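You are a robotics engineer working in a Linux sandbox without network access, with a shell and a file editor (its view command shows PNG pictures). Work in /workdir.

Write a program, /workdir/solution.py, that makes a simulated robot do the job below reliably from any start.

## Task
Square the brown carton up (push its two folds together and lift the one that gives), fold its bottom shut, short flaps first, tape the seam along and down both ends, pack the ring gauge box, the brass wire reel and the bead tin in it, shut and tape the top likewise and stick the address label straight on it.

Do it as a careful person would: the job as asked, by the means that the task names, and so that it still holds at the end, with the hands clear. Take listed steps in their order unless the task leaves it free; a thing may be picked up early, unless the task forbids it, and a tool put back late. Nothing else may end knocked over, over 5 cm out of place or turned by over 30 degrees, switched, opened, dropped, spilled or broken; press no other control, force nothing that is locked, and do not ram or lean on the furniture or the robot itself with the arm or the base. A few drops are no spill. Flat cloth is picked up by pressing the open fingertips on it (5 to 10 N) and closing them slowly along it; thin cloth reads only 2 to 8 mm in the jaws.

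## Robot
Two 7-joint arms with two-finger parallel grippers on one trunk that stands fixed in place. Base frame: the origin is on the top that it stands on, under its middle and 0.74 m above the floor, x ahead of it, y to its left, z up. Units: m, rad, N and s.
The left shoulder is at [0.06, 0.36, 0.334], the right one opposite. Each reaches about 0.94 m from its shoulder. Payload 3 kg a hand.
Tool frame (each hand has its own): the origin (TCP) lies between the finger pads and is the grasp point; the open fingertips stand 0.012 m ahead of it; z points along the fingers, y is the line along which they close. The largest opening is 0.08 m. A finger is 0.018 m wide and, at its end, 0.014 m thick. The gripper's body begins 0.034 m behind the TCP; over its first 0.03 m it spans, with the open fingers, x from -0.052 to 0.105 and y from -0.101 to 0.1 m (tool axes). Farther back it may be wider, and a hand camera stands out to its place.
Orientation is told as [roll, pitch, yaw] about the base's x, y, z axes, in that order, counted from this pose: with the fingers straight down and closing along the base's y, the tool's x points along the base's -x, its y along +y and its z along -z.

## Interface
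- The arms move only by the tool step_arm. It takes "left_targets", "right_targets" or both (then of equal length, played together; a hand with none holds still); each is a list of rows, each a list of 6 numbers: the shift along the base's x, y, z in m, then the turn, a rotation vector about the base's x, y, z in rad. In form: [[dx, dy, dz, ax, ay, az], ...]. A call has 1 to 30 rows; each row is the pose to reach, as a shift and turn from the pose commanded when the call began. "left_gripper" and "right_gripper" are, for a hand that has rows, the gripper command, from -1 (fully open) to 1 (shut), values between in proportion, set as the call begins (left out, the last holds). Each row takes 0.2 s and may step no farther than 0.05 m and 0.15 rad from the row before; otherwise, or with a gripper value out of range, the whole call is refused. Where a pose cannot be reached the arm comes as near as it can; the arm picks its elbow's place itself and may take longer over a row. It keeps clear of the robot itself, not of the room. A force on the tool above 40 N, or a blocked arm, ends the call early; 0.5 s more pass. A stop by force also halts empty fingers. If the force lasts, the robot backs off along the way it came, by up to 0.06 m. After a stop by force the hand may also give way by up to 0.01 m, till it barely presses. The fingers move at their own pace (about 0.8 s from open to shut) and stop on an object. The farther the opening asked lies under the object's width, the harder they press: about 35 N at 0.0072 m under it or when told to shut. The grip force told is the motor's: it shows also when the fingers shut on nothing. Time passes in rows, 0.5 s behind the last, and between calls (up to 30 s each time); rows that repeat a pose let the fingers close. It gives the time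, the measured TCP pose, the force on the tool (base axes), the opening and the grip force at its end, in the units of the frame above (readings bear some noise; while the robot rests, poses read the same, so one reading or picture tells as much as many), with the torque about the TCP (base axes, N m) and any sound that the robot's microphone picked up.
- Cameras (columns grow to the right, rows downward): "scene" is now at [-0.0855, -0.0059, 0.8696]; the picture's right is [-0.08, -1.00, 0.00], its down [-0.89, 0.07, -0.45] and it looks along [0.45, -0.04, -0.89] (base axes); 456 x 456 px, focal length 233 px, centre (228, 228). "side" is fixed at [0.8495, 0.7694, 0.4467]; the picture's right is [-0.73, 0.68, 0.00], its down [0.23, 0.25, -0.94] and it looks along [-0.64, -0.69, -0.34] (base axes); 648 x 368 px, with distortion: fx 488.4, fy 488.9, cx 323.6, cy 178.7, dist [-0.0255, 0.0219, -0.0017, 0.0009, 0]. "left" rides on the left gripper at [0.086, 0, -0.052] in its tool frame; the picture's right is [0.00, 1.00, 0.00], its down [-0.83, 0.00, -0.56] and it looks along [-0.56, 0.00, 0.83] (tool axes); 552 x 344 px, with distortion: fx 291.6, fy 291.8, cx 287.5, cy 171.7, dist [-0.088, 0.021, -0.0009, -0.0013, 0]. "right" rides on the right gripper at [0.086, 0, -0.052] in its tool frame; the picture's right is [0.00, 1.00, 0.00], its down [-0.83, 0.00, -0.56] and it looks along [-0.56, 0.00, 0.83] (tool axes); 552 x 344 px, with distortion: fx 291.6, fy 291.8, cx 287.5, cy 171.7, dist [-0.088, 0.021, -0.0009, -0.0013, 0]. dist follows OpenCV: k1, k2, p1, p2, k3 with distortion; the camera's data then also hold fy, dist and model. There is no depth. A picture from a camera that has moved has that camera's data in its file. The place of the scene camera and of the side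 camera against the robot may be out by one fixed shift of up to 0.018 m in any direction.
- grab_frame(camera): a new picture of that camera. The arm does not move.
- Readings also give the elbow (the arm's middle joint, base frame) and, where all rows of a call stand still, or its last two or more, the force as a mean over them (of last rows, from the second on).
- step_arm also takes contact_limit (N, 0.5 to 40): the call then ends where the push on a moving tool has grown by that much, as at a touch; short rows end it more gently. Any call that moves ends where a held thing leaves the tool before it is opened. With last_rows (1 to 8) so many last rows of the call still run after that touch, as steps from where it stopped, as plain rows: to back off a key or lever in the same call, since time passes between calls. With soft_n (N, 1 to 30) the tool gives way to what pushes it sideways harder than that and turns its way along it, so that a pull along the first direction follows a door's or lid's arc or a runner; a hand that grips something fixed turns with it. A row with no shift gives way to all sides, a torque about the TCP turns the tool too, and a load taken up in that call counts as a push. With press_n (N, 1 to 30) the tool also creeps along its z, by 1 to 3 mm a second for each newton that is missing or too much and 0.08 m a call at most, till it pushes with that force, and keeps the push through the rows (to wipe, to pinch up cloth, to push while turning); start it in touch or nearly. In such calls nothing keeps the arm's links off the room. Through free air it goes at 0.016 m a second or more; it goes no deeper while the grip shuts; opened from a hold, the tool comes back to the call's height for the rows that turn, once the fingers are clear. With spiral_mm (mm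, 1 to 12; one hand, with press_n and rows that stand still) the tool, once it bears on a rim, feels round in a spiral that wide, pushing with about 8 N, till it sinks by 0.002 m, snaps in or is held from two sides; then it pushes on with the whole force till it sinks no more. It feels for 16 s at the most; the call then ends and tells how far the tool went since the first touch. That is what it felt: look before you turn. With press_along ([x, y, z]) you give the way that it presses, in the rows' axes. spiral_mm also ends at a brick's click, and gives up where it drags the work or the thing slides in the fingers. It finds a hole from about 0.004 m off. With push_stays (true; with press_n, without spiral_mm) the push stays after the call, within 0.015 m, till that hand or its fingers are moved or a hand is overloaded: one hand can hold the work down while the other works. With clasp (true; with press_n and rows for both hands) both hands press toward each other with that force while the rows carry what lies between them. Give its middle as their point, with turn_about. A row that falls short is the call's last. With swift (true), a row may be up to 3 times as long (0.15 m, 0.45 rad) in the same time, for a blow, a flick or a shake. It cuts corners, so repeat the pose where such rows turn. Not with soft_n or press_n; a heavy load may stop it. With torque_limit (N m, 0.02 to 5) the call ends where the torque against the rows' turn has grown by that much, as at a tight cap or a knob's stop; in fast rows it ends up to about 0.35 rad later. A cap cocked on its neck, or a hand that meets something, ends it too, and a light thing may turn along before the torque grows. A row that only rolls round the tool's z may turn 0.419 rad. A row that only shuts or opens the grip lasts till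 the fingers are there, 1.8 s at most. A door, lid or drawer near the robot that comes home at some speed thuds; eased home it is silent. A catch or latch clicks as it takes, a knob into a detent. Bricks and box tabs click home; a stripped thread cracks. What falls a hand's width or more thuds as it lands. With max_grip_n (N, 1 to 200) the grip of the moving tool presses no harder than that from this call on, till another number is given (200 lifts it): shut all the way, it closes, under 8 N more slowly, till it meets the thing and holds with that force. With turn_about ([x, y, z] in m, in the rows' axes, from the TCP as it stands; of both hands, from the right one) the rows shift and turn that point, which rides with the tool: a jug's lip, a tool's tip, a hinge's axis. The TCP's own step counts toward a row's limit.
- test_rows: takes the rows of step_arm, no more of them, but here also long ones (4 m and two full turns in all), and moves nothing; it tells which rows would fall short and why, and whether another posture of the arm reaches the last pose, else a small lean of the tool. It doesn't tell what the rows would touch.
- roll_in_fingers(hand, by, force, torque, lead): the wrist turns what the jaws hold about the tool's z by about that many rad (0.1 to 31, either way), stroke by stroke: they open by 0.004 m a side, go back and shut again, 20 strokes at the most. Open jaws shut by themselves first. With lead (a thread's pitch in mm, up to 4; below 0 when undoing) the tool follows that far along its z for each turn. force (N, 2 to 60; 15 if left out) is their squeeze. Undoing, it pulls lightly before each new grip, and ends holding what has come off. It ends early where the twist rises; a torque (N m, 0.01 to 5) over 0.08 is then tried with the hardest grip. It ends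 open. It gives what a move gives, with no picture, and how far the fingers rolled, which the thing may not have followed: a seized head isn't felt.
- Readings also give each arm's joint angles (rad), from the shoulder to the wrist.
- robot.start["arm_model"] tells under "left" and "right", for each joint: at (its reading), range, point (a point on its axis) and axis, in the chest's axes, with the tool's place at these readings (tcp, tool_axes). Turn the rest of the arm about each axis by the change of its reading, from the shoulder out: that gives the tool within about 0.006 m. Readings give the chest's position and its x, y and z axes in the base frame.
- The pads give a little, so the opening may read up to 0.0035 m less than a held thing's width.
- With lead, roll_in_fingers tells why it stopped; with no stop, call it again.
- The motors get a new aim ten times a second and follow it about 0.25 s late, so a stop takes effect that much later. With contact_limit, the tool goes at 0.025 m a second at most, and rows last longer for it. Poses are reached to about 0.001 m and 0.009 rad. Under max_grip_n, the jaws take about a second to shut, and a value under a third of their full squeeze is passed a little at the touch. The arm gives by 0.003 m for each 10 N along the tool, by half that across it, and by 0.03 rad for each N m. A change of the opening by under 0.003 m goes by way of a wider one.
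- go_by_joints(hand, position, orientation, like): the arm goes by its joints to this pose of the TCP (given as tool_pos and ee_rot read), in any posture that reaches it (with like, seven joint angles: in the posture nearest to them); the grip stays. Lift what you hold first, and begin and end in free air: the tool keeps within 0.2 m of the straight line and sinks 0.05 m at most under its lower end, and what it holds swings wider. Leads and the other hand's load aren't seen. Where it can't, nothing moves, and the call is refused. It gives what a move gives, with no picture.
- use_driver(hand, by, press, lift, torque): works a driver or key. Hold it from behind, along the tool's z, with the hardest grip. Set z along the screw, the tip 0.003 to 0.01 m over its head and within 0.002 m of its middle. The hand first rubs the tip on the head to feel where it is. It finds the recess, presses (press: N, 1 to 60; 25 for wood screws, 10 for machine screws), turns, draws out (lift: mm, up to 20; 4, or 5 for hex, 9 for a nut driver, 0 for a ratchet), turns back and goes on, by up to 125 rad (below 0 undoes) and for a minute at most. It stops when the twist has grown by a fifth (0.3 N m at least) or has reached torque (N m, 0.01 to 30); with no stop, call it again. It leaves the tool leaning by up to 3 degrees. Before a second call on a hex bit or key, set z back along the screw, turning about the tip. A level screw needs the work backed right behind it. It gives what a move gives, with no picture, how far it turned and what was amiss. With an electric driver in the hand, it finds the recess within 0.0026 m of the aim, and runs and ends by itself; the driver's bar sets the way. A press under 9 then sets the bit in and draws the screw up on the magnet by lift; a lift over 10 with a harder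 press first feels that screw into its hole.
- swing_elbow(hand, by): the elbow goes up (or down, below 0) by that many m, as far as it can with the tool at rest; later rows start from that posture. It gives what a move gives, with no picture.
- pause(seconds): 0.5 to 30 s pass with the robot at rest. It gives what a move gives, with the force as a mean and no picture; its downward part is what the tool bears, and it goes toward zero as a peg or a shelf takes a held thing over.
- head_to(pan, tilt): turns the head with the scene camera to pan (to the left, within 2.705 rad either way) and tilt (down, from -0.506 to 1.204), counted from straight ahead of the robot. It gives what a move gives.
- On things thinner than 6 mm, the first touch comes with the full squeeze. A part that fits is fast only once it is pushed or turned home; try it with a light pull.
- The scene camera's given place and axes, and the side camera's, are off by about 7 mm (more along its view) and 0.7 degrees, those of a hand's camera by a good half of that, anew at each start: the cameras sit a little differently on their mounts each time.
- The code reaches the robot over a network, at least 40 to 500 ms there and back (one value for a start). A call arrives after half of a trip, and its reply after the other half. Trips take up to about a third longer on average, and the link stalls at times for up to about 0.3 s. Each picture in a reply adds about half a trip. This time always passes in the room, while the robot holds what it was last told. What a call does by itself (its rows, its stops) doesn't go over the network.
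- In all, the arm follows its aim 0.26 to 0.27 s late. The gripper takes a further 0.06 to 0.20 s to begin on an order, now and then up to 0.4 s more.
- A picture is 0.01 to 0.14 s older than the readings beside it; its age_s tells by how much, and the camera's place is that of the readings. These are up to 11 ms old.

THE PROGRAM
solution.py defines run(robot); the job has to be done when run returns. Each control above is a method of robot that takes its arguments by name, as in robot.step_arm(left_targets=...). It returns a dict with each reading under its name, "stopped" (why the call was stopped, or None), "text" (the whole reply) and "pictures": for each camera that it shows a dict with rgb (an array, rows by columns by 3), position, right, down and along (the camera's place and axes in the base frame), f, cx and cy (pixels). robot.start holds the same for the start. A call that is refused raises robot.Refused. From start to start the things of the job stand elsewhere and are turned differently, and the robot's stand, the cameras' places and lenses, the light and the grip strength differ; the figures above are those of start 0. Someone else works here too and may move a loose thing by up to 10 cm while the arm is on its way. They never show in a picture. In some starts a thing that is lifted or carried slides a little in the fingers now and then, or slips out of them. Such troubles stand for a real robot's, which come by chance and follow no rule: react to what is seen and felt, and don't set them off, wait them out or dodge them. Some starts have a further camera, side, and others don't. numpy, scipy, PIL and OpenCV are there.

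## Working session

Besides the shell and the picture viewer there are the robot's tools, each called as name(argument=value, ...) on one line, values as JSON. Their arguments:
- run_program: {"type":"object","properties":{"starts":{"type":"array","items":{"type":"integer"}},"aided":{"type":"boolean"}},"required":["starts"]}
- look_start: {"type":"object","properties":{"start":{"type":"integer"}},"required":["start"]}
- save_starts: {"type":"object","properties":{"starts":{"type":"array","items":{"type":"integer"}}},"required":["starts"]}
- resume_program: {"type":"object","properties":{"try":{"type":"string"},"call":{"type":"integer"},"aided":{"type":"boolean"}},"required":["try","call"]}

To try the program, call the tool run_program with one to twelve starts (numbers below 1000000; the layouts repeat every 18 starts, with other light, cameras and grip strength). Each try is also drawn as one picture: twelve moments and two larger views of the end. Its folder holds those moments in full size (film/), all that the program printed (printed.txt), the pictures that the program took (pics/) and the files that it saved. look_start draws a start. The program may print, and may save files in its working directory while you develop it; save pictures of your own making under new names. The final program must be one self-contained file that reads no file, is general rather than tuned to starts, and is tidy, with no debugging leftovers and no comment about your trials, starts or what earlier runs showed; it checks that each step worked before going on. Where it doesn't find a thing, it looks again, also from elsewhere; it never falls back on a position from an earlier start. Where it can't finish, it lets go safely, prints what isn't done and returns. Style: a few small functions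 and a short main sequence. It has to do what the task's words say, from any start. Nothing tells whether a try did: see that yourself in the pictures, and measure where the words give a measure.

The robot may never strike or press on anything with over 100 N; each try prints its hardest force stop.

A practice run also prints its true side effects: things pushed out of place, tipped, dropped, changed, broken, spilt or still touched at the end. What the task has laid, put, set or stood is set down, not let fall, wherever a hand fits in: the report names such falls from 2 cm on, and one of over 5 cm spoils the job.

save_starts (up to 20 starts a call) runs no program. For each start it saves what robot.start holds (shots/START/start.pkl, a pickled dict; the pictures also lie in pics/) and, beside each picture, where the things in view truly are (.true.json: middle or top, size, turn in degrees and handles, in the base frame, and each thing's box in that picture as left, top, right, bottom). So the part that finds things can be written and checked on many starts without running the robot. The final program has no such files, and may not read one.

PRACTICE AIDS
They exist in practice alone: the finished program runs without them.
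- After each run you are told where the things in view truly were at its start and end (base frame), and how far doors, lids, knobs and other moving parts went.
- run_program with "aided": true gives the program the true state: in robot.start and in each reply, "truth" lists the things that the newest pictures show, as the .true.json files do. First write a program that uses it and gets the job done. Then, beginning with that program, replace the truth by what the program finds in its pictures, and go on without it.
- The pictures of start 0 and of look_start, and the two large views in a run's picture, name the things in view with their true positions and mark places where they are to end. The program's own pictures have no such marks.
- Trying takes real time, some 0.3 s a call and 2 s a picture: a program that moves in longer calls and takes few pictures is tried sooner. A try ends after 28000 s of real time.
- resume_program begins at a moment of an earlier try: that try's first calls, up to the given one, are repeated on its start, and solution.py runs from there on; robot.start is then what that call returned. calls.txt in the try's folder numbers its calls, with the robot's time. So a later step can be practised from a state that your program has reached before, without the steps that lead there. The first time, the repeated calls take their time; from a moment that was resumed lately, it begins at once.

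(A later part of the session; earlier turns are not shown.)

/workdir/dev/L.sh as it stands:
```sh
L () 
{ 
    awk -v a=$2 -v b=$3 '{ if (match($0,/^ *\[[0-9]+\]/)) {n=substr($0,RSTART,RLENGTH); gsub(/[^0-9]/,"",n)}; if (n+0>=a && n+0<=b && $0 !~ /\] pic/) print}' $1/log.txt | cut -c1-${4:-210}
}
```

run_program(starts=[3,4,8,14,15], aided=true)

```text
start 3: the program ran to its end; ended at 995 s after 456 calls; force stops 0; side effects: kit tray was pushed out of place; picture: runs/061_start3/film.png
truly, at the start (base frame, m): ring gauge box middle [0.057, 0.128, 0.019], turned 179.0 degrees; brown carton inside top [0.051, -0.185, 0.079], turned -90.0 degrees; brass wire reel middle [0.101, 0.212, 0.017], turned 179.0 degrees; bead tin middle [0.015, 0.214, 0.018], turned 179.0 degrees; address label middle [0.27, 0.08, 0.075], turned -90.0 degrees; carton leaflet middle [0.516, -0.26, 0.133], turned -90.0 degrees; label feeder middle [0.296, 0.08, 0.038], turned -90.0 degrees; brown carton back top flap middle [0.185, -0.335, 0.011], turned to 0.0 degrees (shut 90.0, open 0.0)
truly, at the end (base frame, m): brown carton middle [0.44, -0.113, 0.127], turned -68.0 degrees; ring gauge box middle [0.122, 0.11, 0.019], turned 180.0 degrees; brown carton inside top [0.511, -0.085, 0.171], turned -68.0 degrees; brass wire reel middle [0.167, 0.196, 0.017], turned 178.0 degrees; bead tin middle [0.081, 0.199, 0.018], turned 178.0 degrees; address label middle [0.274, 0.075, 0.075], turned -89.0 degrees; red tape gun middle [0.39, -0.698, 0.027], turned 139.0 degrees; carton leaflet middle [0.598, -0.76, 0.133], turned -90.0 degrees; brown carton right wall middle [0.55, -0.182, 0.127], turned to 91.2 degrees (shut 90.0, open 0.0); brown carton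 right bottom flap middle [0.535, -0.147, 0.173], turned to 90.0 degrees (shut 90.0, open 0.0); brown carton front bottom flap middle [0.475, -0.099, 0.177], turned to 90.3 degrees (shut 90.0, open 0.0)
truly, parts that move: brown carton back top flap turns from 90 (shut) to 0 (open) degrees: 0 at the start, 0 to 2.2 on the way, 0.2 at the end; brown carton front top flap turns from 90 (shut) to 0 (open) degrees: 0 at the start, -1.1 to 3.3 on the way, 1.9 at the end; brown carton left top flap turns from 90 (shut) to 0 (open) degrees: 0 at the start, 0 to 0.4 on the way, 0.2 at the end; brown carton left wall turns from 90 (shut) to 0 (open) degrees: 2 at the start, 2 to 135 on the way, 91.2 at the end; brown carton right top flap turns from 90 (shut) to 0 (open) degrees: -0 at the start, -0 to -0 on the way, -0 at the end; brown carton right wall turns from 90 (shut) to 0 (open) degrees: 2 at the start, 2 to 92.4 on the way, 91.2 at the end; brown carton back wall turns from 90 (shut) to 0 (open) degrees: 178 at the start, 45 to 178 on the way, 88.8 at the end; brown carton back bottom flap turns from 90 (shut) to 0 (open) degrees: 0 at the start, -1.8 to 90.3 on the way, 90.3 at the end
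survey@0 make@5 square@62 stand@114 shut@132 !! [199] return_gun: a move was stopped in row 15 (right hand): the held thing left the tool; the commanded pose is now the measured one
!! [212] return_gun: the tape gun is not to be seen
!! [224] return_gun: the tape gun is not to be seen
!! [236] return_gun: the tape gun is not to be seen
!! [239] shut_and_tape: the tape gun is not back in its place
!! [276] fetch_gun: the tape gun is not to be seen
!! [286] fetch_gun: the tape gun is not to be seen
!! [296] fetch_gun: the tape gun is not to be seen
!! [306] fetch_gun: the tape gun is not to be seen
!! [309] shut_and_tape: the tape gun is not in the hand
!! [345] fetch_gun: the tape gun is not to be seen
!! [355] fetch_gun: the tape gun is not to be seen
!! [365] fetch_gun: the tape gun is not to be seen
!! [375] fetch_gun: the tape gun is not to be seen
!! [378] shut_and_tape: the tape gun is not in the hand
!! [414] fetch_gun: the tape gun is not to be seen
!! [424] fetch_gun: the tape gun is not to be seen
!! [434] fetch_gun: the tape gun is not to be seen
!! [444] fetch_gun: the tape gun is not to be seen
!! [447] shut_and_tape: the tape gun is not in the hand
FAILED at call 454: Trouble('gave up') require:37 <- run:86
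   [456] final frontb=90 rightb=90 rightW=91 box[0.122,0.11,0.019]/180/0 tin[0.081,0.199,0.018]/178/0 reel[0.167,0.196,0.017]/178/0 label[0.274,0.075,0.075]/-89/0 tin/178 ([0.44, -0.113, 0.127], -68.0, 90) ([0.511, -0.085, 0.171], -68.0)

start 4: the program ran to its end; ended at 647 s after 283 calls; force stops 1, the hardest at 40 N; side effects: none; picture: runs/061_start4/film.png
truly, at the start (base frame, m): brown carton middle [0.083, -0.171, 0.002], turned -103.0 degrees; ring gauge box middle [0.086, 0.197, 0.019], turned 1.0 degrees; brown carton inside top [0.04, -0.161, 0.079], turned -103.0 degrees; brass wire reel middle [0.046, 0.11, 0.017], turned 1.0 degrees; bead tin middle [0.132, 0.113, 0.018], turned 1.0 degrees; address label middle [0.25, 0.057, 0.075], turned -105.0 degrees; carton leaflet middle [0.513, -0.234, 0.133], turned -82.0 degrees; label feeder middle [0.275, 0.05, 0.038], turned -105.0 degrees; red tape gun middle [0.145, -0.546, 0.029], turned -3.0 degrees; brown carton back top flap middle [0.137, -0.337, 0.011], turned to 0.0 degrees (shut 90.0, open 0.0); brown carton front top flap middle [0.17, -0.19, 0.002], turned to 0.0 degrees (shut 90.0, open 0.0)
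truly, at the end (base frame, m): brown carton middle [0.553, -0.413, 0.127], turned -65.0 degrees; ring gauge box middle [0.141, 0.209, 0.019], turned -15.0 degrees; brown carton inside top [0.622, -0.38, 0.171], turned -65.0 degrees; brass wire reel middle [0.078, 0.137, 0.017], turned -15.0 degrees; bead tin middle [0.162, 0.116, 0.018], turned -15.0 degrees; address label middle [0.25, 0.057, 0.075], turned -105.0 degrees; brown carton front bottom flap middle [0.587, -0.396, 0.177], turned to 90.3 degrees (shut 90.0, open 0.0); brown carton right bottom flap middle [0.654, -0.444, 0.173], turned to 90.0 degrees (shut 90.0, open 0.0); brown carton left bottom flap middle [0.593, -0.321, 0.173], turned to 90.0 degrees (shut 90.0, open 0.0); brown carton back bottom flap middle [0.66, -0.369, 0.177], turned to 90.3 degrees (shut 90.0, open 0.0); brown carton right wall middle [0.669, -0.48, 0.127], turned to 87.4 degrees (shut 90.0, open 0.0); brown carton front top flap middle [0.554, -0.412, 0.038], turned to 1.4 degrees (shut 90.0, open 0.0); brown carton left wall middle [0.578, -0.286, 0.127], turned to 87.4 degrees (shut 90.0, open 0.0); brown carton back wall middle [0.694, -0.353, 0.127], turned to 92.6 degrees (shut 90.0, open 0.0); brown carton right top flap middle [0.669, -0.48, 0.042], turned to -0.0 degrees (shut 90.0, open 0.0); carton leaflet middle [0.599, -0.757, 0.133], turned -90.0 degrees
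truly, parts that move: brown carton back top flap turns from 90 (shut) to 0 (open) degrees: 0 at the start, -0.5 to 2.4 on the way, 0.9 at the end; brown carton front top flap turns from 90 (shut) to 0 (open) degrees: 0 at the start, -0.7 to 3.4 on the way, 1.4 at the end; brown carton left top flap turns from 90 (shut) to 0 (open) degrees: 0 at the start, 0 to 0.4 on the way, 0.3 at the end; brown carton left wall turns from 90 (shut) to 0 (open) degrees: 2 at the start, 2 to 135 on the way, 87.4 at the end; brown carton right top flap turns from 90 (shut) to 0 (open) degrees: -0 at the start, -0 to -0 on the way, -0 at the end; brown carton back wall turns from 90 (shut) to 0 (open) degrees: 178 at the start, 45 to 178 on the way, 92.6 at the end; brown carton right bottom flap turns from 90 (shut) to 0 (open) degrees: -0 at the start, -0 to 122.4 on the way, 90 at the end; brown carton back bottom flap turns from 90 (shut) to 0 (open) degrees: 0 at the start, -1.9 to 90.3 on the way, 90.3 at the end
survey@0 make@5 !! [42] make_room: a move was stopped in row 2 (right hand): the force on the tool passed its limit at 40 N (the readings are from after the stop); the commanded pose is now the 
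square@98 stand@142 shut@160 !! [217] shut_and_tape: the right hand fell short
!! [243] shut_and_tape: the carton is not as it should be
!! [258] shut_and_tape: the carton is not as it should be
!! [273] shut_and_tape: the carton is not as it should be
FAILED at call 279: Trouble('gave up') require:37 <- run:86
   [281] final backb=90 backW=93 frontb=90 frontt=1 leftb=90 leftt=0 leftW=87 rightb=90 box[0.141,0.209,0.019]/-15/0 tin[0.162,0.116,0.018]/-15/0 reel[0.078,0.137,0.017]/-15/0 label[0.25,0.057,0.075]/-105/0 tin/-15 ([0.553, -0.413, 0.127], -65.0, 90) ([0.622, -0.38, 0.171], -65.0)

start 8: the program ran to its end; ended at 983 s after 453 calls; force stops 0; side effects: none; picture: runs/061_start8/film.png
truly, at the start (base frame, m): ring gauge box middle [0.19, -0.198, 0.019], turned 77.0 degrees; brown carton inside top [0.269, 0.077, 0.079], turned 88.0 degrees; brass wire reel middle [0.264, -0.258, 0.017], turned 77.0 degrees; bead tin middle [0.283, -0.174, 0.018], turned 77.0 degrees; address label middle [0.08, -0.13, 0.075], turned 90.0 degrees; brown carton back bottom flap middle [0.319, 0.225, 0.011], turned to 0.0 degrees (shut 90.0, open 0.0); brown carton front bottom flap middle [0.313, 0.075, 0.002], turned to 0.0 degrees (shut 90.0, open 0.0); brown carton left bottom flap middle [0.308, 0.045, 0.008], turned to 0.0 degrees (shut 90.0, open 0.0)
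truly, at the end (base frame, m): brown carton middle [0.215, 0.154, 0.052], turned 79.0 degrees; ring gauge box middle [0.229, -0.2, 0.019], turned 78.0 degrees; brown carton inside top [0.29, 0.139, 0.008], turned 79.0 degrees; brass wire reel middle [0.303, -0.259, 0.017], turned 78.0 degrees; bead tin middle [0.321, -0.174, 0.018], turned 78.0 degrees; address label middle [0.08, -0.13, 0.075], turned 90.0 degrees; brown carton right top flap middle [0.312, 0.247, 0.137], turned to -0.0 degrees (shut 90.0, open 0.0); red tape gun middle [0.215, 0.541, 0.029], turned -171.0 degrees; brown carton right wall middle [0.312, 0.247, 0.052], turned to 87.5 degrees (shut 90.0, open 0.0)
truly, parts that move: brown carton back bottom flap turns from 90 (shut) to 0 (open) degrees: 0 at the start, -1.3 to 90.3 on the way, 90 at the end; brown carton front bottom flap turns from 90 (shut) to 0 (open) degrees: 0 at the start, 0 to 90.3 on the way, 90 at the end; brown carton left bottom flap turns from 90 (shut) to 0 (open) degrees: 0 at the start, 0 to 116.2 on the way, 89.7 at the end; brown carton back wall turns from 90 (shut) to 0 (open) degrees: 178 at the start, 45 to 178 on the way, 92.5 at the end; brown carton back top flap turns from 90 (shut) to 0 (open) degrees: 0 at the start, -129.3 to 2.1 on the way, -77.2 at the end; brown carton left wall turns from 90 (shut) to 0 (open) degrees: 2 at the start, 2 to 135 on the way, 87.5 at the end; brown carton front top flap turns from 90 (shut) to 0 (open) degrees: 0 at the start, -1.9 to 4.2 on the way, -0.2 at the end; brown carton left top flap turns from 90 (shut) to 0 (open) degrees: 0 at the start, 0 to 0 on the way, 0 at the end
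survey@0 make@5 square@5 stand@51 shut@70 lay@147 stand2@169 splay@188 pack@211 !! [273] pack: the ring gauge box is not in the fingers
!! [330] pack: the ring gauge box is not in the fingers
!! [387] pack: the ring gauge box is not in the fingers
!! [444] pack: the ring gauge box is not in the fingers
FAILED at call 451: Trouble('gave up') require:37 <- run:86
   [453] final rightt=-0 rightW=88 tin/78 ([0.215, 0.154, 0.052], 79.0, 90) ([0.29, 0.139, 0.008], 79.0)

start 14: the program ran to its end; ended at 976 s after 385 calls; force stops 0; side effects: none; picture: runs/061_start14/film.png
truly, at the start (base frame, m): ring gauge box middle [0.238, -0.187, 0.019], turned 60.0 degrees; brown carton inside top [0.299, 0.135, 0.079], turned 90.0 degrees; brass wire reel middle [0.29, -0.266, 0.017], turned 60.0 degrees; bead tin middle [0.334, -0.192, 0.018], turned 60.0 degrees; address label middle [0.08, -0.13, 0.075], turned 90.0 degrees; brown carton back bottom flap middle [0.343, 0.285, 0.011], turned to 0.0 degrees (shut 90.0, open 0.0); brown carton right bottom flap middle [0.339, 0.315, 0.004], turned to -0.0 degrees (shut 90.0, open 0.0); brown carton front bottom flap middle [0.343, 0.135, 0.002], turned to 0.0 degrees (shut 90.0, open 0.0); brown carton left bottom flap middle [0.339, 0.105, 0.008], turned to 0.0 degrees (shut 90.0, open 0.0)
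truly, at the end (base frame, m): brown carton middle [0.215, 0.154, 0.053], turned 79.0 degrees; address label middle [0.321, 0.118, 0.105], turned -11.0 degrees; red tape gun middle [0.215, 0.54, 0.029], turned -170.0 degrees; brown carton right top flap middle [0.305, 0.211, 0.099], turned to 89.9 degrees (shut 90.0, open 0.0); brown carton right wall middle [0.311, 0.249, 0.052], turned to 87.5 degrees (shut 90.0, open 0.0)
truly, parts that move: brown carton back bottom flap turns from 90 (shut) to 0 (open) degrees: 0 at the start, -1.3 to 90.3 on the way, 89.9 at the end; brown carton right bottom flap turns from 90 (shut) to 0 (open) degrees: -0 at the start, -0 to 112.9 on the way, 89.7 at the end; brown carton front bottom flap turns from 90 (shut) to 0 (open) degrees: 0 at the start, 0 to 90.3 on the way, 89.9 at the end; brown carton left bottom flap turns from 90 (shut) to 0 (open) degrees: 0 at the start, 0 to 122.5 on the way, 89.7 at the end; brown carton back wall turns from 90 (shut) to 0 (open) degrees: 178 at the start, 45 to 178 on the way, 92.5 at the end; brown carton right wall turns from 90 (shut) to 0 (open) degrees: 2 at the start, 2 to 135 on the way, 87.5 at the end; brown carton back top flap turns from 90 (shut) to 0 (open) degrees: 0 at the start, -129.6 to 90.3 on the way, 90.2 at the end; brown carton left wall turns from 90 (shut) to 0 (open) degrees: 2 at the start, 2 to 135 on the way, 87.5 at the end
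survey@0 make@5 square@5 stand@50 shut@69 lay@146 stand2@168 splay@187 pack@210 shut2@271 stick@350 put@383 == end at call 383
   [385] final rightt=90 rightW=88 box[0.3,0.138,0.019]/167/0 tin[0.281,0.143,0.048]/169/0 reel[0.334,0.132,0.047]/-161/0 label[0.321,0.118,0.105]/-11/0 tin/169 ([0.215, 0.154, 0.053], 79.0, 90) ([0.29, 0.14, 0.008], 79.0)

start 15: the program ran to its end; ended at 300 s after 134 calls; force stops 0; side effects: none; picture: runs/061_start15/film.png
truly, at the start (base frame, m): brown carton middle [0.21, 0.103, 0.002], turned 90.0 degrees; ring gauge box middle [0.209, -0.179, 0.019], turned 77.0 degrees; brown carton inside top [0.255, 0.103, 0.079], turned 90.0 degrees; brass wire reel middle [0.283, -0.239, 0.017], turned 77.0 degrees; bead tin middle [0.302, -0.155, 0.018], turned 77.0 degrees; address label middle [0.08, -0.13, 0.075], turned 90.0 degrees; brown carton back bottom flap middle [0.299, 0.253, 0.011], turned to 0.0 degrees (shut 90.0, open 0.0); brown carton front bottom flap middle [0.299, 0.103, 0.002], turned to 0.0 degrees (shut 90.0, open 0.0); brown carton left bottom flap middle [0.295, 0.073, 0.008], turned to 0.0 degrees (shut 90.0, open 0.0); brown carton back wall middle [0.21, 0.253, 0.011], turned to 178.0 degrees (shut 90.0, open 0.0); brown carton left wall middle [0.21, 0.073, 0.008], turned to 2.0 degrees (shut 90.0, open 0.0)
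truly, at the end (base frame, m): brown carton middle [0.278, 0.124, 0.002], turned 81.0 degrees; ring gauge box middle [0.209, -0.179, 0.019], turned 77.0 degrees; brass wire reel middle [0.283, -0.239, 0.017], turned 77.0 degrees; bead tin middle [0.302, -0.155, 0.018], turned 77.0 degrees; address label middle [0.08, -0.13, 0.075], turned 90.0 degrees; brown carton right bottom flap middle [0.379, 0.228, 0.077], turned to 0.0 degrees (shut 90.0, open 0.0); red tape gun middle [0.214, 0.54, 0.029], turned -170.0 degrees; brown carton right wall middle [0.295, 0.241, 0.078], turned to 81.6 degrees (shut 90.0, open 0.0); brown carton back bottom flap middle [0.369, 0.132, 0.154], turned to 0.0 degrees (shut 90.0, open 0.0); brown carton right top flap middle [0.211, 0.253, 0.077], turned to 0.0 degrees (shut 90.0, open 0.0); brown carton back wall middle [0.281, 0.146, 0.154], turned to 98.4 degrees (shut 90.0, open 0.0)
truly, parts that move: brown carton back bottom flap turns from 90 (shut) to 0 (open) degrees: 0 at the start, 0 to 0 on the way, 0 at the end; brown carton front bottom flap turns from 90 (shut) to 0 (open) degrees: 0 at the start, 0 to 0.3 on the way, 0.3 at the end; brown carton left bottom flap turns from 90 (shut) to 0 (open) degrees: 0 at the start, 0 to 0.4 on the way, 0.3 at the end; brown carton back wall turns from 90 (shut) to 0 (open) degrees: 178 at the start, 45 to 178 on the way, 98.4 at the end; brown carton left wall turns from 90 (shut) to 0 (open) degrees: 2 at the start, 2 to 135 on the way, 81.6 at the end; brown carton back top flap turns from 90 (shut) to 0 (open) degrees: 0 at the start, 0 to 0 on the way, 0 at the end; brown carton front top flap turns from 90 (shut) to 0 (open) degrees: 0 at the start, 0 to 0.1 on the way, 0.1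 at the end; brown carton left top flap turns from 90 (shut) to 0 (open) degrees: 0 at the start, 0 to 0 on the way, -0 at the end
survey@0 make@5 square@5 !! [51] square_up: the walls do not stand square
!! [79] square_up: the walls do not stand square
!! [95] square_up: the fingers do not come down beside the folds
!! [126] square_up: the walls do not stand square
FAILED at call 132: Trouble('gave up') require:37 <- run:86
   [134] final backb=0 backW=98 rightb=0 rightt=0 rightW=82 tin/77 ([0.278, 0.124, 0.002], 81.0, 0) ([0.322, 0.117, 0.079], 81.0)
```

```bash
cd /workdir/runs; . ../dev/L.sh; L 061_start15 20 52 190; grep -n "stage\|fit <dictcomp>" 061_start15/log.txt | sed -n 1,16p
```

```text
   [20] slide backb=0 backW=178 tin/77 ([0.274, 0.134, 0.002], 81.0, 0) ([0.318, 0.127, 0.079], 81.0)
-- give_way
[21] st15 L p=[0.3222 0.4159 0.1373] F=[0.3 0.2 -0.5] T=[0.0 0.0 0.0] o=0.0003 q=[-0.3 -0.2 0.2 2.8 -0.1 0.9 -0.2]  
[21] st15 R p=[0.2559 0.0123 0.1627] F=[-0.2 0.2 0.2] T=[0.1 0.0 0.0] o=0.0003 q=[0.5 -0.1 0.6 2.7 0.1 0.5 -0.4]  
[22] go0 L p=[0.3229 0.4134 0.1379] F=[0.4 -0.7 0.6] T=[-0.0 0.0 0.0] o=0.0003 q=[-0.3 -0.2 0.2 2.8 -0.1 1.0 -0.2]  
[23] go0 R p=[0.2549 0.0119 0.1646] F=[0.4 -0.4 0.2] T=[-0.0 -0.0 0.0] o=0.0003 q=[0.7 -0.1 0.4 2.7 0.1 0.5 -0.4]  
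[24] st4 L p=[0.3209 0.4133 0.0343] F=[-0.1 -0.1 -0.4] T=[0.0 0.0 0.0] o=0.0003 q=[-0.3 0.2 0.1 2.8 -0.3 0.6 -0.0]  
[24] st4 R p=[0.2538 0.012 0.0289] F=[0.6 -0.5 0.6] T=[0.1 -0.0 -0.0] o=0.0003 q=[0.9 0.4 0.2 2.6 -0.3 0.2 -0.1]  
[25] st3 L p=[0.3236 0.4134 0.0228] F=[0.7 0.3 0.6] T=[0.0 0.0 -0.0] o=0.0003 q=[-0.3 0.3 0.1 2.8 -0.3 0.6 -0.0]  
[25] st3 R p=[0.2563 0.0114 0.0217] F=[0.0 0.1 0.6] T=[-0.0 -0.0 0.0] o=0.0003 q=[0.9 0.4 0.1 2.6 -0.3 0.2 -0.1]  
[26] st8 L p=[0.3237 0.4132 0.0182] F=[-0.6 -0.8 -0.6] T=[0.0 -0.0 -0.0] o=0.0003 q=[-0.3 0.3 0.1 2.8 -0.3 0.6 -0.0]  
[26] st8 R p=[0.2552 0.0123 0.0139] F=[0.0 -0.4 0.7] T=[0.0 0.0 -0.0] o=0.0003 q=[0.9 0.4 0.1 2.6 -0.3 0.1 -0.1]  
[27] st12 L p=[0.3225 0.3991 0.0187] F=[3.3 21.7 0.7] T=[0.2 -0.1 -0.0] o=0.0003 q=[-0.3 0.3 0.1 2.8 -0.3 0.6 0.0]  
[27] st12 R p=[0.2572 0.024 0.0136] F=[-4.4 -19.6 6.8] T=[-0.1 0.0 0.0] o=0.0003 q=[0.9 0.4 0.1 2.6 -0.3 0.2 -0.1]  
[28] st7 L p=[0.3216 0.3957 0.0463] F=[4.3 18.5 2.4] T=[0.2 -0.0 -0.0] o=0.0003 q=[-0.3 0.2 0.2 2.8 -0.3 0.7 -0.0]  
[28] st7 R p=[0.2572 0.0236 0.0135] F=[-3.3 -20.1 7.1] T=[-0.1 -0.0 0.0] o=0.0003 q=[0.9 0.4 0.1 2.6 -0.3 0.2 -0.1]  
[29] st7 L p=[0.3193 0.3872 0.0743] F=[2.5 7.2 0.7] T=[0.1 -0.0 -0.0] o=0.0003 q=[-0.3 0.0 0.2 2.8 -0.2 0.7 -0.1]  
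[29] st7 R p=[0.2572 0.023 0.0133] F=[-1.7 -9.5 4.0] T=[-0.1 0.0 0.0] o=0.0003 q=[0.9 0.4 0.1 2.6 -0.3 0.2 -0.1]  
[30] st30 L p=[0.3105 0.3365 0.1306] F=[0.4 3.5 2.4] T=[0.0 0.1 -0.0] o=0.0003 q=[-0.1 -0.2 0.3 2.9 0.0 0.9 -0.1]  
[30] st30 R p=[0.2547 0.0127 0.0155] F=[-0.5 -6.2 3.1] T=[0.1 -0.0 -0.1] o=0.0003 q=[0.9 0.4 0.1 2.6 -0.3 0.1 -0.1]  
[31] st7 L p=[0.3197 0.3924 0.0639] F=[-0.5 0.1 0.2] T=[0.0 0.0 0.0] o=0.0003 q=[-0.3 0.1 0.2 2.8 -0.2 0.7 -0.1]  
[31] st7 R p=[0.2569 0.0229 0.0154] F=[-0.2 -0.5 0.4] T=[0.0 0.0 0.0] o=0.0003 q=[0.9 0.4 0.1 2.6 -0.3 0.2 -0.1]  
[32] st3 L p=[0.321 0.402 0.1621] F=[-0.1 0.4 -0.3] T=[-0.0 0.0 -0.0] o=0.0003 q=[-0.2 -0.3 0.2 2.8 -0.1 1.0 -0.2]  
[32] st3 R p=[0.2542 0.0111 0.1151] F=[-0.3 0.2 -0.2] T=[-0.0 -0.0 -0.0] o=0.0003 q=[0.8 0.1 0.3 2.7 -0.1 0.4 -0.3]  
   [33] give_way backb=0 backt=0 backW=159 frontb=0 frontt=0 leftb=0 leftt=0 leftW=21 tin/77 ([0.274, 0.136, 0.002], 81.0, 0) ([0.318, 0.129, 0.079], 81.0)
-- push_open
[34] st3 L p=[0.312 0.366 0.1898] F=[0.7 0.4 0.1] T=[0.0 -0.0 0.0] o=0.0505 q=[-0.2 -0.3 0.1 2.8 0.2 1.2 -0.5]  
[34] st3 R p=[0.255 0.0098 0.1646] F=[0.1 0.4 0.2] T=[0.0 0.0 0.0] o=0.0003 q=[0.8 -0.1 0.3 2.7 0.1 0.6 -0.4]  
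[35] go0 L p=[0.312 0.3666 0.1884] F=[-0.1 0.0 -0.7] T=[-0.0 0.0 0.0] o=0.0505 q=[-0.1 -0.3 -0.1 2.8 0.1 1.2 -0.4]  
[36] go0 R p=[0.2552 0.0099 0.1644] F=[-1.2 0.1 0.2] T=[-0.0 -0.0 0.0] o=0.0003 q=[0.8 -0.1 0.3 2.7 0.1 0.6 -0.4]  
[37] st4 L p=[0.3108 0.3665 0.0811] F=[-0.6 0.3 -0.4] T=[0.0 -0.0 -0.0] o=0.0505 q=[-0.0 0.0 -0.1 2.8 0.2 0.8 -0.5]  
[37] st4 R p=[0.2543 0.0094 0.0284] F=[1.0 -0.4 0.0] T=[0.0 0.0 -0.0] o=0.0003 q=[0.9 0.4 0.1 2.6 -0.3 0.2 -0.1]  
[38] st3 L p=[0.3128 0.3675 0.0749] F=[0.2 -0.3 0.4] T=[0.0 0.0 -0.0] o=0.0505 q=[-0.0 0.0 -0.1 2.8 0.2 0.8 -0.5]  
[38] st3 R p=[0.2542 0.0099 0.0203] F=[0.4 -0.2 0.9] T=[0.0 -0.0 -0.0] o=0.0003 q=[0.9 0.4 0.1 2.6 -0.3 0.1 -0.1]  
[39] st7 L p=[0.3121 0.3667 0.0684] F=[-0.1 0.2 -0.1] T=[-0.0 -0.0 0.0] o=0.0505 q=[-0.0 0.1 -0.1 2.8 0.2 0.8 -0.6]  
[39] st7 R p=[0.2547 0.0088 0.0156] F=[-0.7 1.2 -0.1] T=[0.0 -0.0 0.0] o=0.0003 q=[0.9 0.4 0.1 2.6 -0.3 0.1 -0.1]  
[40] st25 L p=[0.288 0.2182 0.1631] F=[-0.9 4.6 12.9] T=[-0.1 -0.0 0.0] o=0.0528 q=[0.2 -0.3 0.2 2.9 0.5 1.0 -0.2]  
[40] st25 R p=[0.2486 -0.0256 0.0148] F=[-0.2 -5.7 2.3] T=[0.4 0.0 -0.0] o=0.0003 q=[0.9 0.4 0.1 2.7 -0.3 0.1 -0.1]  
[41] st8 R p=[0.3921 -0.1385 0.2204] F=[-0.5 0.1 -0.5] T=[0.0 0.0 -0.0] o=0.0003 q=[0.4 -0.3 0.2 2.7 0.1 0.7 -0.3]  
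[42] st15 L p=[0.2695 0.1121 0.1269] F=[0.4 0.1 11.3] T=[-0.1 -0.0 0.0] o=0.0506 q=[0.4 -0.1 0.4 2.7 0.4 0.9 0.3]  
[43] pa0 L p=[0.2694 0.1121 0.1269] F=[0.7 0.3 10.8] T=[-0.1 -0.0 0.0] o=0.0506 q=[0.4 -0.1 0.4 2.7 0.4 0.9 0.3]  
[43] pa0 R p=[0.3922 -0.1383 0.2204] F=[-0.7 -0.6 0.3] T=[-0.0 0.0 0.0] o=0.0003 q=[0.4 -0.3 0.2 2.7 0.1 0.7 -0.3]  
[44] st17 L p=[0.291 0.2434 0.174] F=[-6.3 4.2 27.9] T=[0.6 -0.0 0.2] o=0.0488 q=[0.2 -0.3 0.1 2.9 0.4 1.1 -0.2]  
[45] st2 L p=[0.2902 0.2434 0.2317] F=[0.0 -0.5 -0.1] T=[0.0 0.0 0.0] o=0.0499 q=[0.2 -0.5 0.1 2.8 0.4 1.3 -0.2]  
[46] st10 L p=[0.451 0.5147 0.3304] F=[0.7 -0.4 -0.9] T=[0.0 0.0 0.1] o=0.0795 q=[-0.3 -0.4 -0.1 2.5 -0.0 1.1 0.0]  
[46] st10 R p=[0.4509 -0.5179 0.3305] F=[0.1 -0.2 0.1] T=[-0.0 0.0 -0.0] o=0.0798 q=[-0.2 -0.4 -0.2 2.5 -0.1 1.1 0.1]  
[47] go0 R p=[0.4503 -0.5166 0.3301] F=[-0.3 0.2 -0.6] T=[-0.0 0.0 -0.0] o=0.0798 q=[-0.4 -0.4 0.0 2.5 0.0 1.0 -0.0]  
-- look_at_carton
[48] st14 L p=[0.4267 0.2488 0.322] F=[0.2 -0.2 -0.3] T=[-0.0 0.0 -0.0] o=0.0795 q=[-0.0 0.2 0.1 2.0 0.4 2.0 -0.2]  
[48] st14 R p=[0.3861 -0.0031 0.3324] F=[0.3 -1.2 -0.3] T=[-0.0 -0.0 0.0] o=0.0798 q=[0.1 0.1 0.4 2.0 0.7 1.6 0.1]  
   fit recognise  [0.1507, 0.2037, 0.0] yaw -20.5 shear 7.1 score 0.32
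   fit recognise  [0.1645, 0.1563, 0.0] yaw -13.6 shear 4.7 score 0.35
   fit recognise  [0.1763, 0.156, 0.0] yaw -43.2 shear 8.0 score 0.31
   fit recognise  [0.1977, 0.1385, 0.0] yaw -45.6 shear 6.8 score 0.28
   fit recognise  [0.275, 0.1071, 0.0] yaw -9.1 shear -7.5 score 0.36
   fit recognise  [0.2751, 0.116, 0.0] yaw -9.1 shear -1.7 score 0.42
   fit recognise  [0.2771, 0.1303, 0.0] yaw -9.0 shear -1.3 score 0.51
   fit recognise  [0.281, 0.1529, 0.0] yaw -9.1 shear 0.3 score 0.49
   [51] look_at_carton backb=0 backt=0 backW=95 frontb=0 leftb=0 leftt=0 leftW=85 rightb=-0 rightt=-0 rightW=85 tin/77 ([0.277, 0.145, 0.002], 81.0, 0) ([0.321, 0.138, 0.079], 81.0)
!! [51] square_up: the walls do not stand square
-- let_go
[52] st5 R p=[0.3889 -0.0051 0.3335] F=[0.7 0.0 0.7] T=[0.0 -0.0 0.0] o=0.0798 q=[0.1 0.1 0.4 2.0 0.7 1.6 0.1]  
```

```bash
cd /workdir/runs; . ../dev/L.sh; L 061_start14 30 46 190
```

```text
[30] st30 L p=[0.3135 0.3365 0.1311] F=[0.6 6.0 3.8] T=[0.0 -0.0 0.0] o=0.0001 q=[-0.1 -0.2 0.3 2.9 0.0 0.9 -0.1]  
[30] st30 R p=[0.258 0.0127 0.0156] F=[0.0 -9.2 4.4] T=[0.1 -0.1 -0.0] o=0.0 q=[0.9 0.4 0.1 2.6 -0.3 0.1 -0.1]  
[31] st7 L p=[0.3212 0.3906 0.0639] F=[-0.4 1.0 -0.5] T=[0.0 0.0 -0.0] o=0.0001 q=[-0.2 0.1 0.2 2.8 -0.2 0.7 -0.1]  
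[31] st7 R p=[0.2572 0.0218 0.0157] F=[-0.1 -1.9 0.0] T=[-0.0 0.0 0.1] o=0.0 q=[0.9 0.4 0.1 2.6 -0.3 0.2 -0.1]  
[32] st3 L p=[0.3229 0.4003 0.1639] F=[-0.2 -0.4 -0.3] T=[-0.0 0.0 0.0] o=0.0001 q=[-0.2 -0.3 0.2 2.8 -0.1 1.1 -0.2]  
[32] st3 R p=[0.2552 0.0107 0.1144] F=[-0.9 -0.5 -0.5] T=[-0.0 -0.0 -0.0] o=0.0 q=[0.7 0.1 0.3 2.7 -0.1 0.4 -0.3]  
   [33] give_way backb=0 backt=0 backW=159 frontb=0 leftb=0 leftt=0 leftW=21 rightb=0 rightt=-0 rightW=21 tin/60 ([0.274, 0.135, 0.002], 80.0, 0) ([0.318, 0.127, 0.079], 80.0)
-- push_open
[34] st3 L p=[0.3164 0.3663 0.1876] F=[0.2 -0.5 0.1] T=[0.0 0.0 -0.0] o=0.0503 q=[-0.2 -0.3 0.1 2.8 0.2 1.2 -0.5]  
[34] st3 R p=[0.2566 0.011 0.1657] F=[-0.9 -0.6 0.8] T=[0.0 -0.0 -0.0] o=0.0 q=[0.7 -0.1 0.3 2.7 0.0 0.6 -0.4]  
[35] go0 L p=[0.3154 0.3664 0.1879] F=[1.1 -0.4 0.5] T=[-0.0 0.0 0.0] o=0.0503 q=[-0.1 -0.3 -0.1 2.8 0.1 1.2 -0.4]  
[36] go0 R p=[0.2564 0.0095 0.1639] F=[-0.2 1.0 0.7] T=[0.0 -0.0 0.0] o=0.0 q=[0.7 -0.1 0.3 2.7 0.0 0.6 -0.3]  
[37] st4 L p=[0.3148 0.3674 0.0812] F=[0.2 -0.1 0.6] T=[-0.0 0.0 -0.0] o=0.0503 q=[-0.0 0.0 -0.1 2.8 0.2 0.8 -0.5]  
[37] st4 R p=[0.2571 0.0084 0.0293] F=[0.6 -0.3 0.1] T=[0.0 0.0 0.0] o=0.0 q=[0.9 0.4 0.1 2.6 -0.3 0.2 -0.1]  
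[38] st3 L p=[0.3145 0.3662 0.0753] F=[-0.7 0.7 -0.2] T=[0.0 -0.0 -0.0] o=0.0503 q=[-0.0 0.0 -0.1 2.8 0.2 0.8 -0.5]  
[38] st3 R p=[0.2554 0.0101 0.0202] F=[0.6 -0.3 -0.2] T=[-0.0 -0.0 -0.0] o=0.0 q=[0.9 0.4 0.1 2.6 -0.3 0.2 -0.1]  
[39] st8 L p=[0.3151 0.3672 0.0688] F=[-0.6 0.1 0.6] T=[-0.0 0.0 0.0] o=0.0503 q=[-0.0 0.1 -0.1 2.8 0.2 0.8 -0.6]  
[39] st8 R p=[0.2573 0.0102 0.0145] F=[-0.3 0.2 -0.3] T=[-0.0 0.0 -0.0] o=0.0 q=[0.9 0.4 0.1 2.6 -0.3 0.1 -0.1]  
[40] st25 L p=[0.29 0.2168 0.1629] F=[-2.0 5.8 13.6] T=[-0.2 0.0 0.0] o=0.0534 q=[0.2 -0.3 0.2 2.9 0.5 1.0 -0.2]  
[40] st25 R p=[0.2504 -0.0265 0.0153] F=[-2.3 -6.2 2.1] T=[0.4 -0.1 -0.0] o=0.0 q=[0.9 0.4 0.1 2.7 -0.4 0.1 -0.1]  
[41] st8 R p=[0.3901 -0.1386 0.2202] F=[-0.2 -0.4 0.4] T=[0.0 0.0 -0.0] o=0.0 q=[0.4 -0.3 0.2 2.7 0.1 0.7 -0.3]  
[42] st15 L p=[0.2711 0.1133 0.1262] F=[-1.0 3.2 10.9] T=[-0.2 0.0 -0.0] o=0.05 q=[0.4 -0.1 0.4 2.7 0.4 0.9 0.3]  
[43] pa0 L p=[0.2712 0.1126 0.1264] F=[-0.4 2.1 9.5] T=[-0.3 0.0 -0.0] o=0.0502 q=[0.4 -0.1 0.4 2.7 0.4 0.9 0.3]  
[43] pa0 R p=[0.39 -0.1383 0.2199] F=[0.3 0.3 -0.1] T=[0.0 0.0 -0.0] o=0.0 q=[0.4 -0.3 0.2 2.7 0.1 0.7 -0.3]  
[44] st17 L p=[0.2928 0.2397 0.1665] F=[0.4 -1.4 0.6] T=[0.0 -0.0 0.0] o=0.0505 q=[0.2 -0.3 0.1 2.9 0.4 1.1 -0.3]  
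[45] st2 L p=[0.2922 0.2408 0.2266] F=[0.9 0.2 0.3] T=[0.0 0.0 -0.0] o=0.0505 q=[0.2 -0.5 0.1 2.8 0.4 1.3 -0.2]  
[46] st10 L p=[0.4503 0.515 0.3305] F=[0.1 -0.1 0.7] T=[-0.0 0.0 0.1] o=0.0799 q=[-0.3 -0.4 -0.1 2.5 -0.0 1.1 0.0]  
[46] st10 R p=[0.451 -0.5165 0.33] F=[0.7 0.3 -0.3] T=[0.0 -0.0 0.0] o=0.0799 q=[-0.2 -0.4 -0.2 2.5 -0.1 1.1 0.1]  
-- look_at_carton
```

```bash
cd /workdir/runs; . ../dev/L.sh; L 061_start15 55 132 170 | grep -v "fit recog" | grep -v " R p" | cut -c1-150 | sed 's/T=\[[^]]*\]//; s/q=\[[^]]*\]//'
```

```text
[55] st6 L p=[0.4714 0.2621 0.3746] F=[-0.8 -0.1 0.1]  o=0.0795   
[57] st14 L p=[0.4506 0.5176 0.3313] F=[0.0 -0.4 0.0]  o=0.0795   
-- look_at_carton
[58] st14 L p=[0.4271 0.2424 0.3209] F=[-0.1 0.2 0.5]  o=0.0795   
   [61] look_at_carton backb=0 backt=0 backW=95 frontb=0 leftb=0 leftt=0 leftW=85 rightb=-0 rightt=-0 rightW=85 tin/77 ([0.277, 0.145, 0.002], 81.0, 0
-- push_open
[62] st17 L p=[0.2976 0.2706 0.2747] F=[0.6 -0.5 0.6]  o=0.0498   
[63] go0 L p=[0.2959 0.2692 0.2768] F=[0.3 0.2 -0.4]  o=0.0498   
[65] st4 L p=[0.2959 0.2694 0.1709] F=[0.9 0.1 0.8]  o=0.0498   
[66] st3 L p=[0.2966 0.2701 0.163] F=[0.4 -0.3 0.0]  o=0.0498   
[67] st7 L p=[0.2968 0.2703 0.1629] F=[0.6 0.4 2.1]  o=0.0499  stopped in row 4 (left hand): change
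[68] st8 L p=[0.2865 0.2086 0.1601] F=[0.1 2.4 3.1]  o=0.0498   
[70] st15 L p=[0.2718 0.1071 0.1266] F=[0.3 3.7 8.2]  o=0.0501   
[71] pa0 L p=[0.2716 0.1064 0.1268] F=[1.0 2.7 6.6]  o=0.0499   
[72] st17 L p=[0.2918 0.2368 0.174] F=[-4.9 4.9 29.9]  o=0.0491   
[73] st2 L p=[0.2915 0.2371 0.2333] F=[-0.2 -0.3 0.5]  o=0.0494   
[74] st10 L p=[0.4495 0.5178 0.3319] F=[-0.4 -0.5 -0.1]  o=0.08   
[75] go0 L p=[0.4499 0.5169 0.3297] F=[0.1 -1.3 -0.7]  o=0.08   
-- look_at_carton
[76] st14 L p=[0.4293 0.2426 0.3213] F=[-0.3 -0.1 -0.9]  o=0.08   
   [79] look_at_carton backb=0 backt=0 backW=94 frontb=0 leftb=0 leftt=-0 leftW=86 rightb=0 rightt=0 rightW=86 tin/77 ([0.279, 0.141, 0.002], 82.0, 0)
!! [79] square_up: the walls do not stand square
-- let_go
[82] st5 L p=[0.4315 0.2432 0.3222] F=[1.1 -1.0 0.2]  o=0.08   
[83] st6 L p=[0.4739 0.2561 0.3753] F=[-0.3 0.3 0.1]  o=0.08   
[85] st14 L p=[0.4512 0.5161 0.3289] F=[0.6 -0.3 1.5]  o=0.08   
-- look_at_carton
[86] st14 L p=[0.43 0.236 0.3219] F=[0.0 0.3 -0.4]  o=0.08   
   [89] look_at_carton backb=0 backt=0 backW=94 frontb=0 leftb=0 leftt=-0 leftW=86 rightb=0 rightt=0 rightW=86 tin/77 ([0.279, 0.141, 0.002], 82.0, 0)
-- push_open
[90] st17 L p=[0.2947 0.2652 0.2759] F=[0.5 0.9 -0.8]  o=0.0493   
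[91] go0 L p=[0.2963 0.2649 0.2769] F=[-0.8 0.7 0.5]  o=0.0493   
[93] st4 L p=[0.2951 0.2646 0.1747] F=[-0.2 -0.1 0.6]  o=0.0493   
[94] st3 L p=[0.297 0.2644 0.1632] F=[0.3 -0.5 1.8]  o=0.0494  stopped in row 3 (left hand): changed
[95] st9 L p=[0.2971 0.2645 0.1631] F=[0.4 0.3 1.5]  o=0.0494  stopped in row 3 (left hand): change
!! [95] square_up: the fingers do not come down beside the folds
-- let_go
[98] st5 L p=[0.2986 0.2644 0.1655] F=[-0.6 -0.1 1.2]  o=0.0655   
[99] st11 L p=[0.3219 0.2755 0.3006] F=[-0.2 -0.1 -0.1]  o=0.0655   
[102] st9 L p=[0.4501 0.5166 0.33] F=[-0.5 0.3 0.3]  o=0.0797   
[103] go0 L p=[0.4495 0.517 0.3298] F=[0.1 0.7 0.4]  o=0.0797   
-- look_at_carton
[104] st14 L p=[0.4299 0.2381 0.3206] F=[-0.2 -0.2 -0.2]  o=0.0797   
   [107] look_at_carton backb=0 backt=0 backW=94 frontb=0 leftb=0 leftt=-0 leftW=86 rightb=0 rightt=0 rightW=86 tin/77 ([0.279, 0.141, 0.002], 82.0, 0
-- push_open
[108] st17 L p=[0.2973 0.2631 0.2768] F=[-0.1 -0.7 -0.2]  o=0.0495   
[109] go0 L p=[0.2964 0.263 0.2762] F=[-0.1 0.2 -0.9]  o=0.0495   
[111] st4 L p=[0.2972 0.2646 0.1721] F=[-0.1 0.0 0.5]  o=0.0495   
[112] st3 L p=[0.2968 0.261 0.1633] F=[1.2 0.0 2.3]  o=0.0496   
[113] st7 L p=[0.2969 0.2613 0.1633] F=[-0.2 0.7 1.9]  o=0.0496  stopped in row 3 (left hand): chan
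[114] st8 L p=[0.2874 0.2013 0.16] F=[0.0 2.8 3.2]  o=0.0497   
[116] st15 L p=[0.273 0.0994 0.1266] F=[-0.4 3.1 8.8]  o=0.0503   
[117] pa0 L p=[0.2729 0.0991 0.1266] F=[0.2 2.1 8.0]  o=0.0502   
[118] st17 L p=[0.292 0.2311 0.1733] F=[-4.9 4.1 22.4]  o=0.0493   
[119] st2 L p=[0.2932 0.2304 0.2319] F=[0.7 -0.6 -0.2]  o=0.0496   
[120] st10 L p=[0.4486 0.5163 0.33] F=[0.5 -0.5 0.2]  o=0.0798   
[121] go0 L p=[0.4494 0.517 0.3299] F=[-1.2 -0.8 -0.2]  o=0.0798   
-- look_at_carton
[123] st14 L p=[0.4299 0.2351 0.3216] F=[0.0 0.3 0.0]  o=0.0798   
   [126] look_at_carton backb=0 backt=0 backW=98 frontb=0 leftb=0 leftt=-0 leftW=82 rightb=0 rightt=0 rightW=82 tin/77 ([0.278, 0.124, 0.002], 81.0, 0
!! [126] square_up: the walls do not stand square
-- let_go
[129] st5 L p=[0.4321 0.2359 0.3223] F=[-0.3 -0.4 0.0]  o=0.0798   
[130] st6 L p=[0.4759 0.249 0.3748] F=[-0.7 -0.2 0.0]  o=0.0798   
[132] st14 L p=[0.4493 0.5161 0.3301] F=[-0.5 0.9 0.5]  o=0.0798   
```

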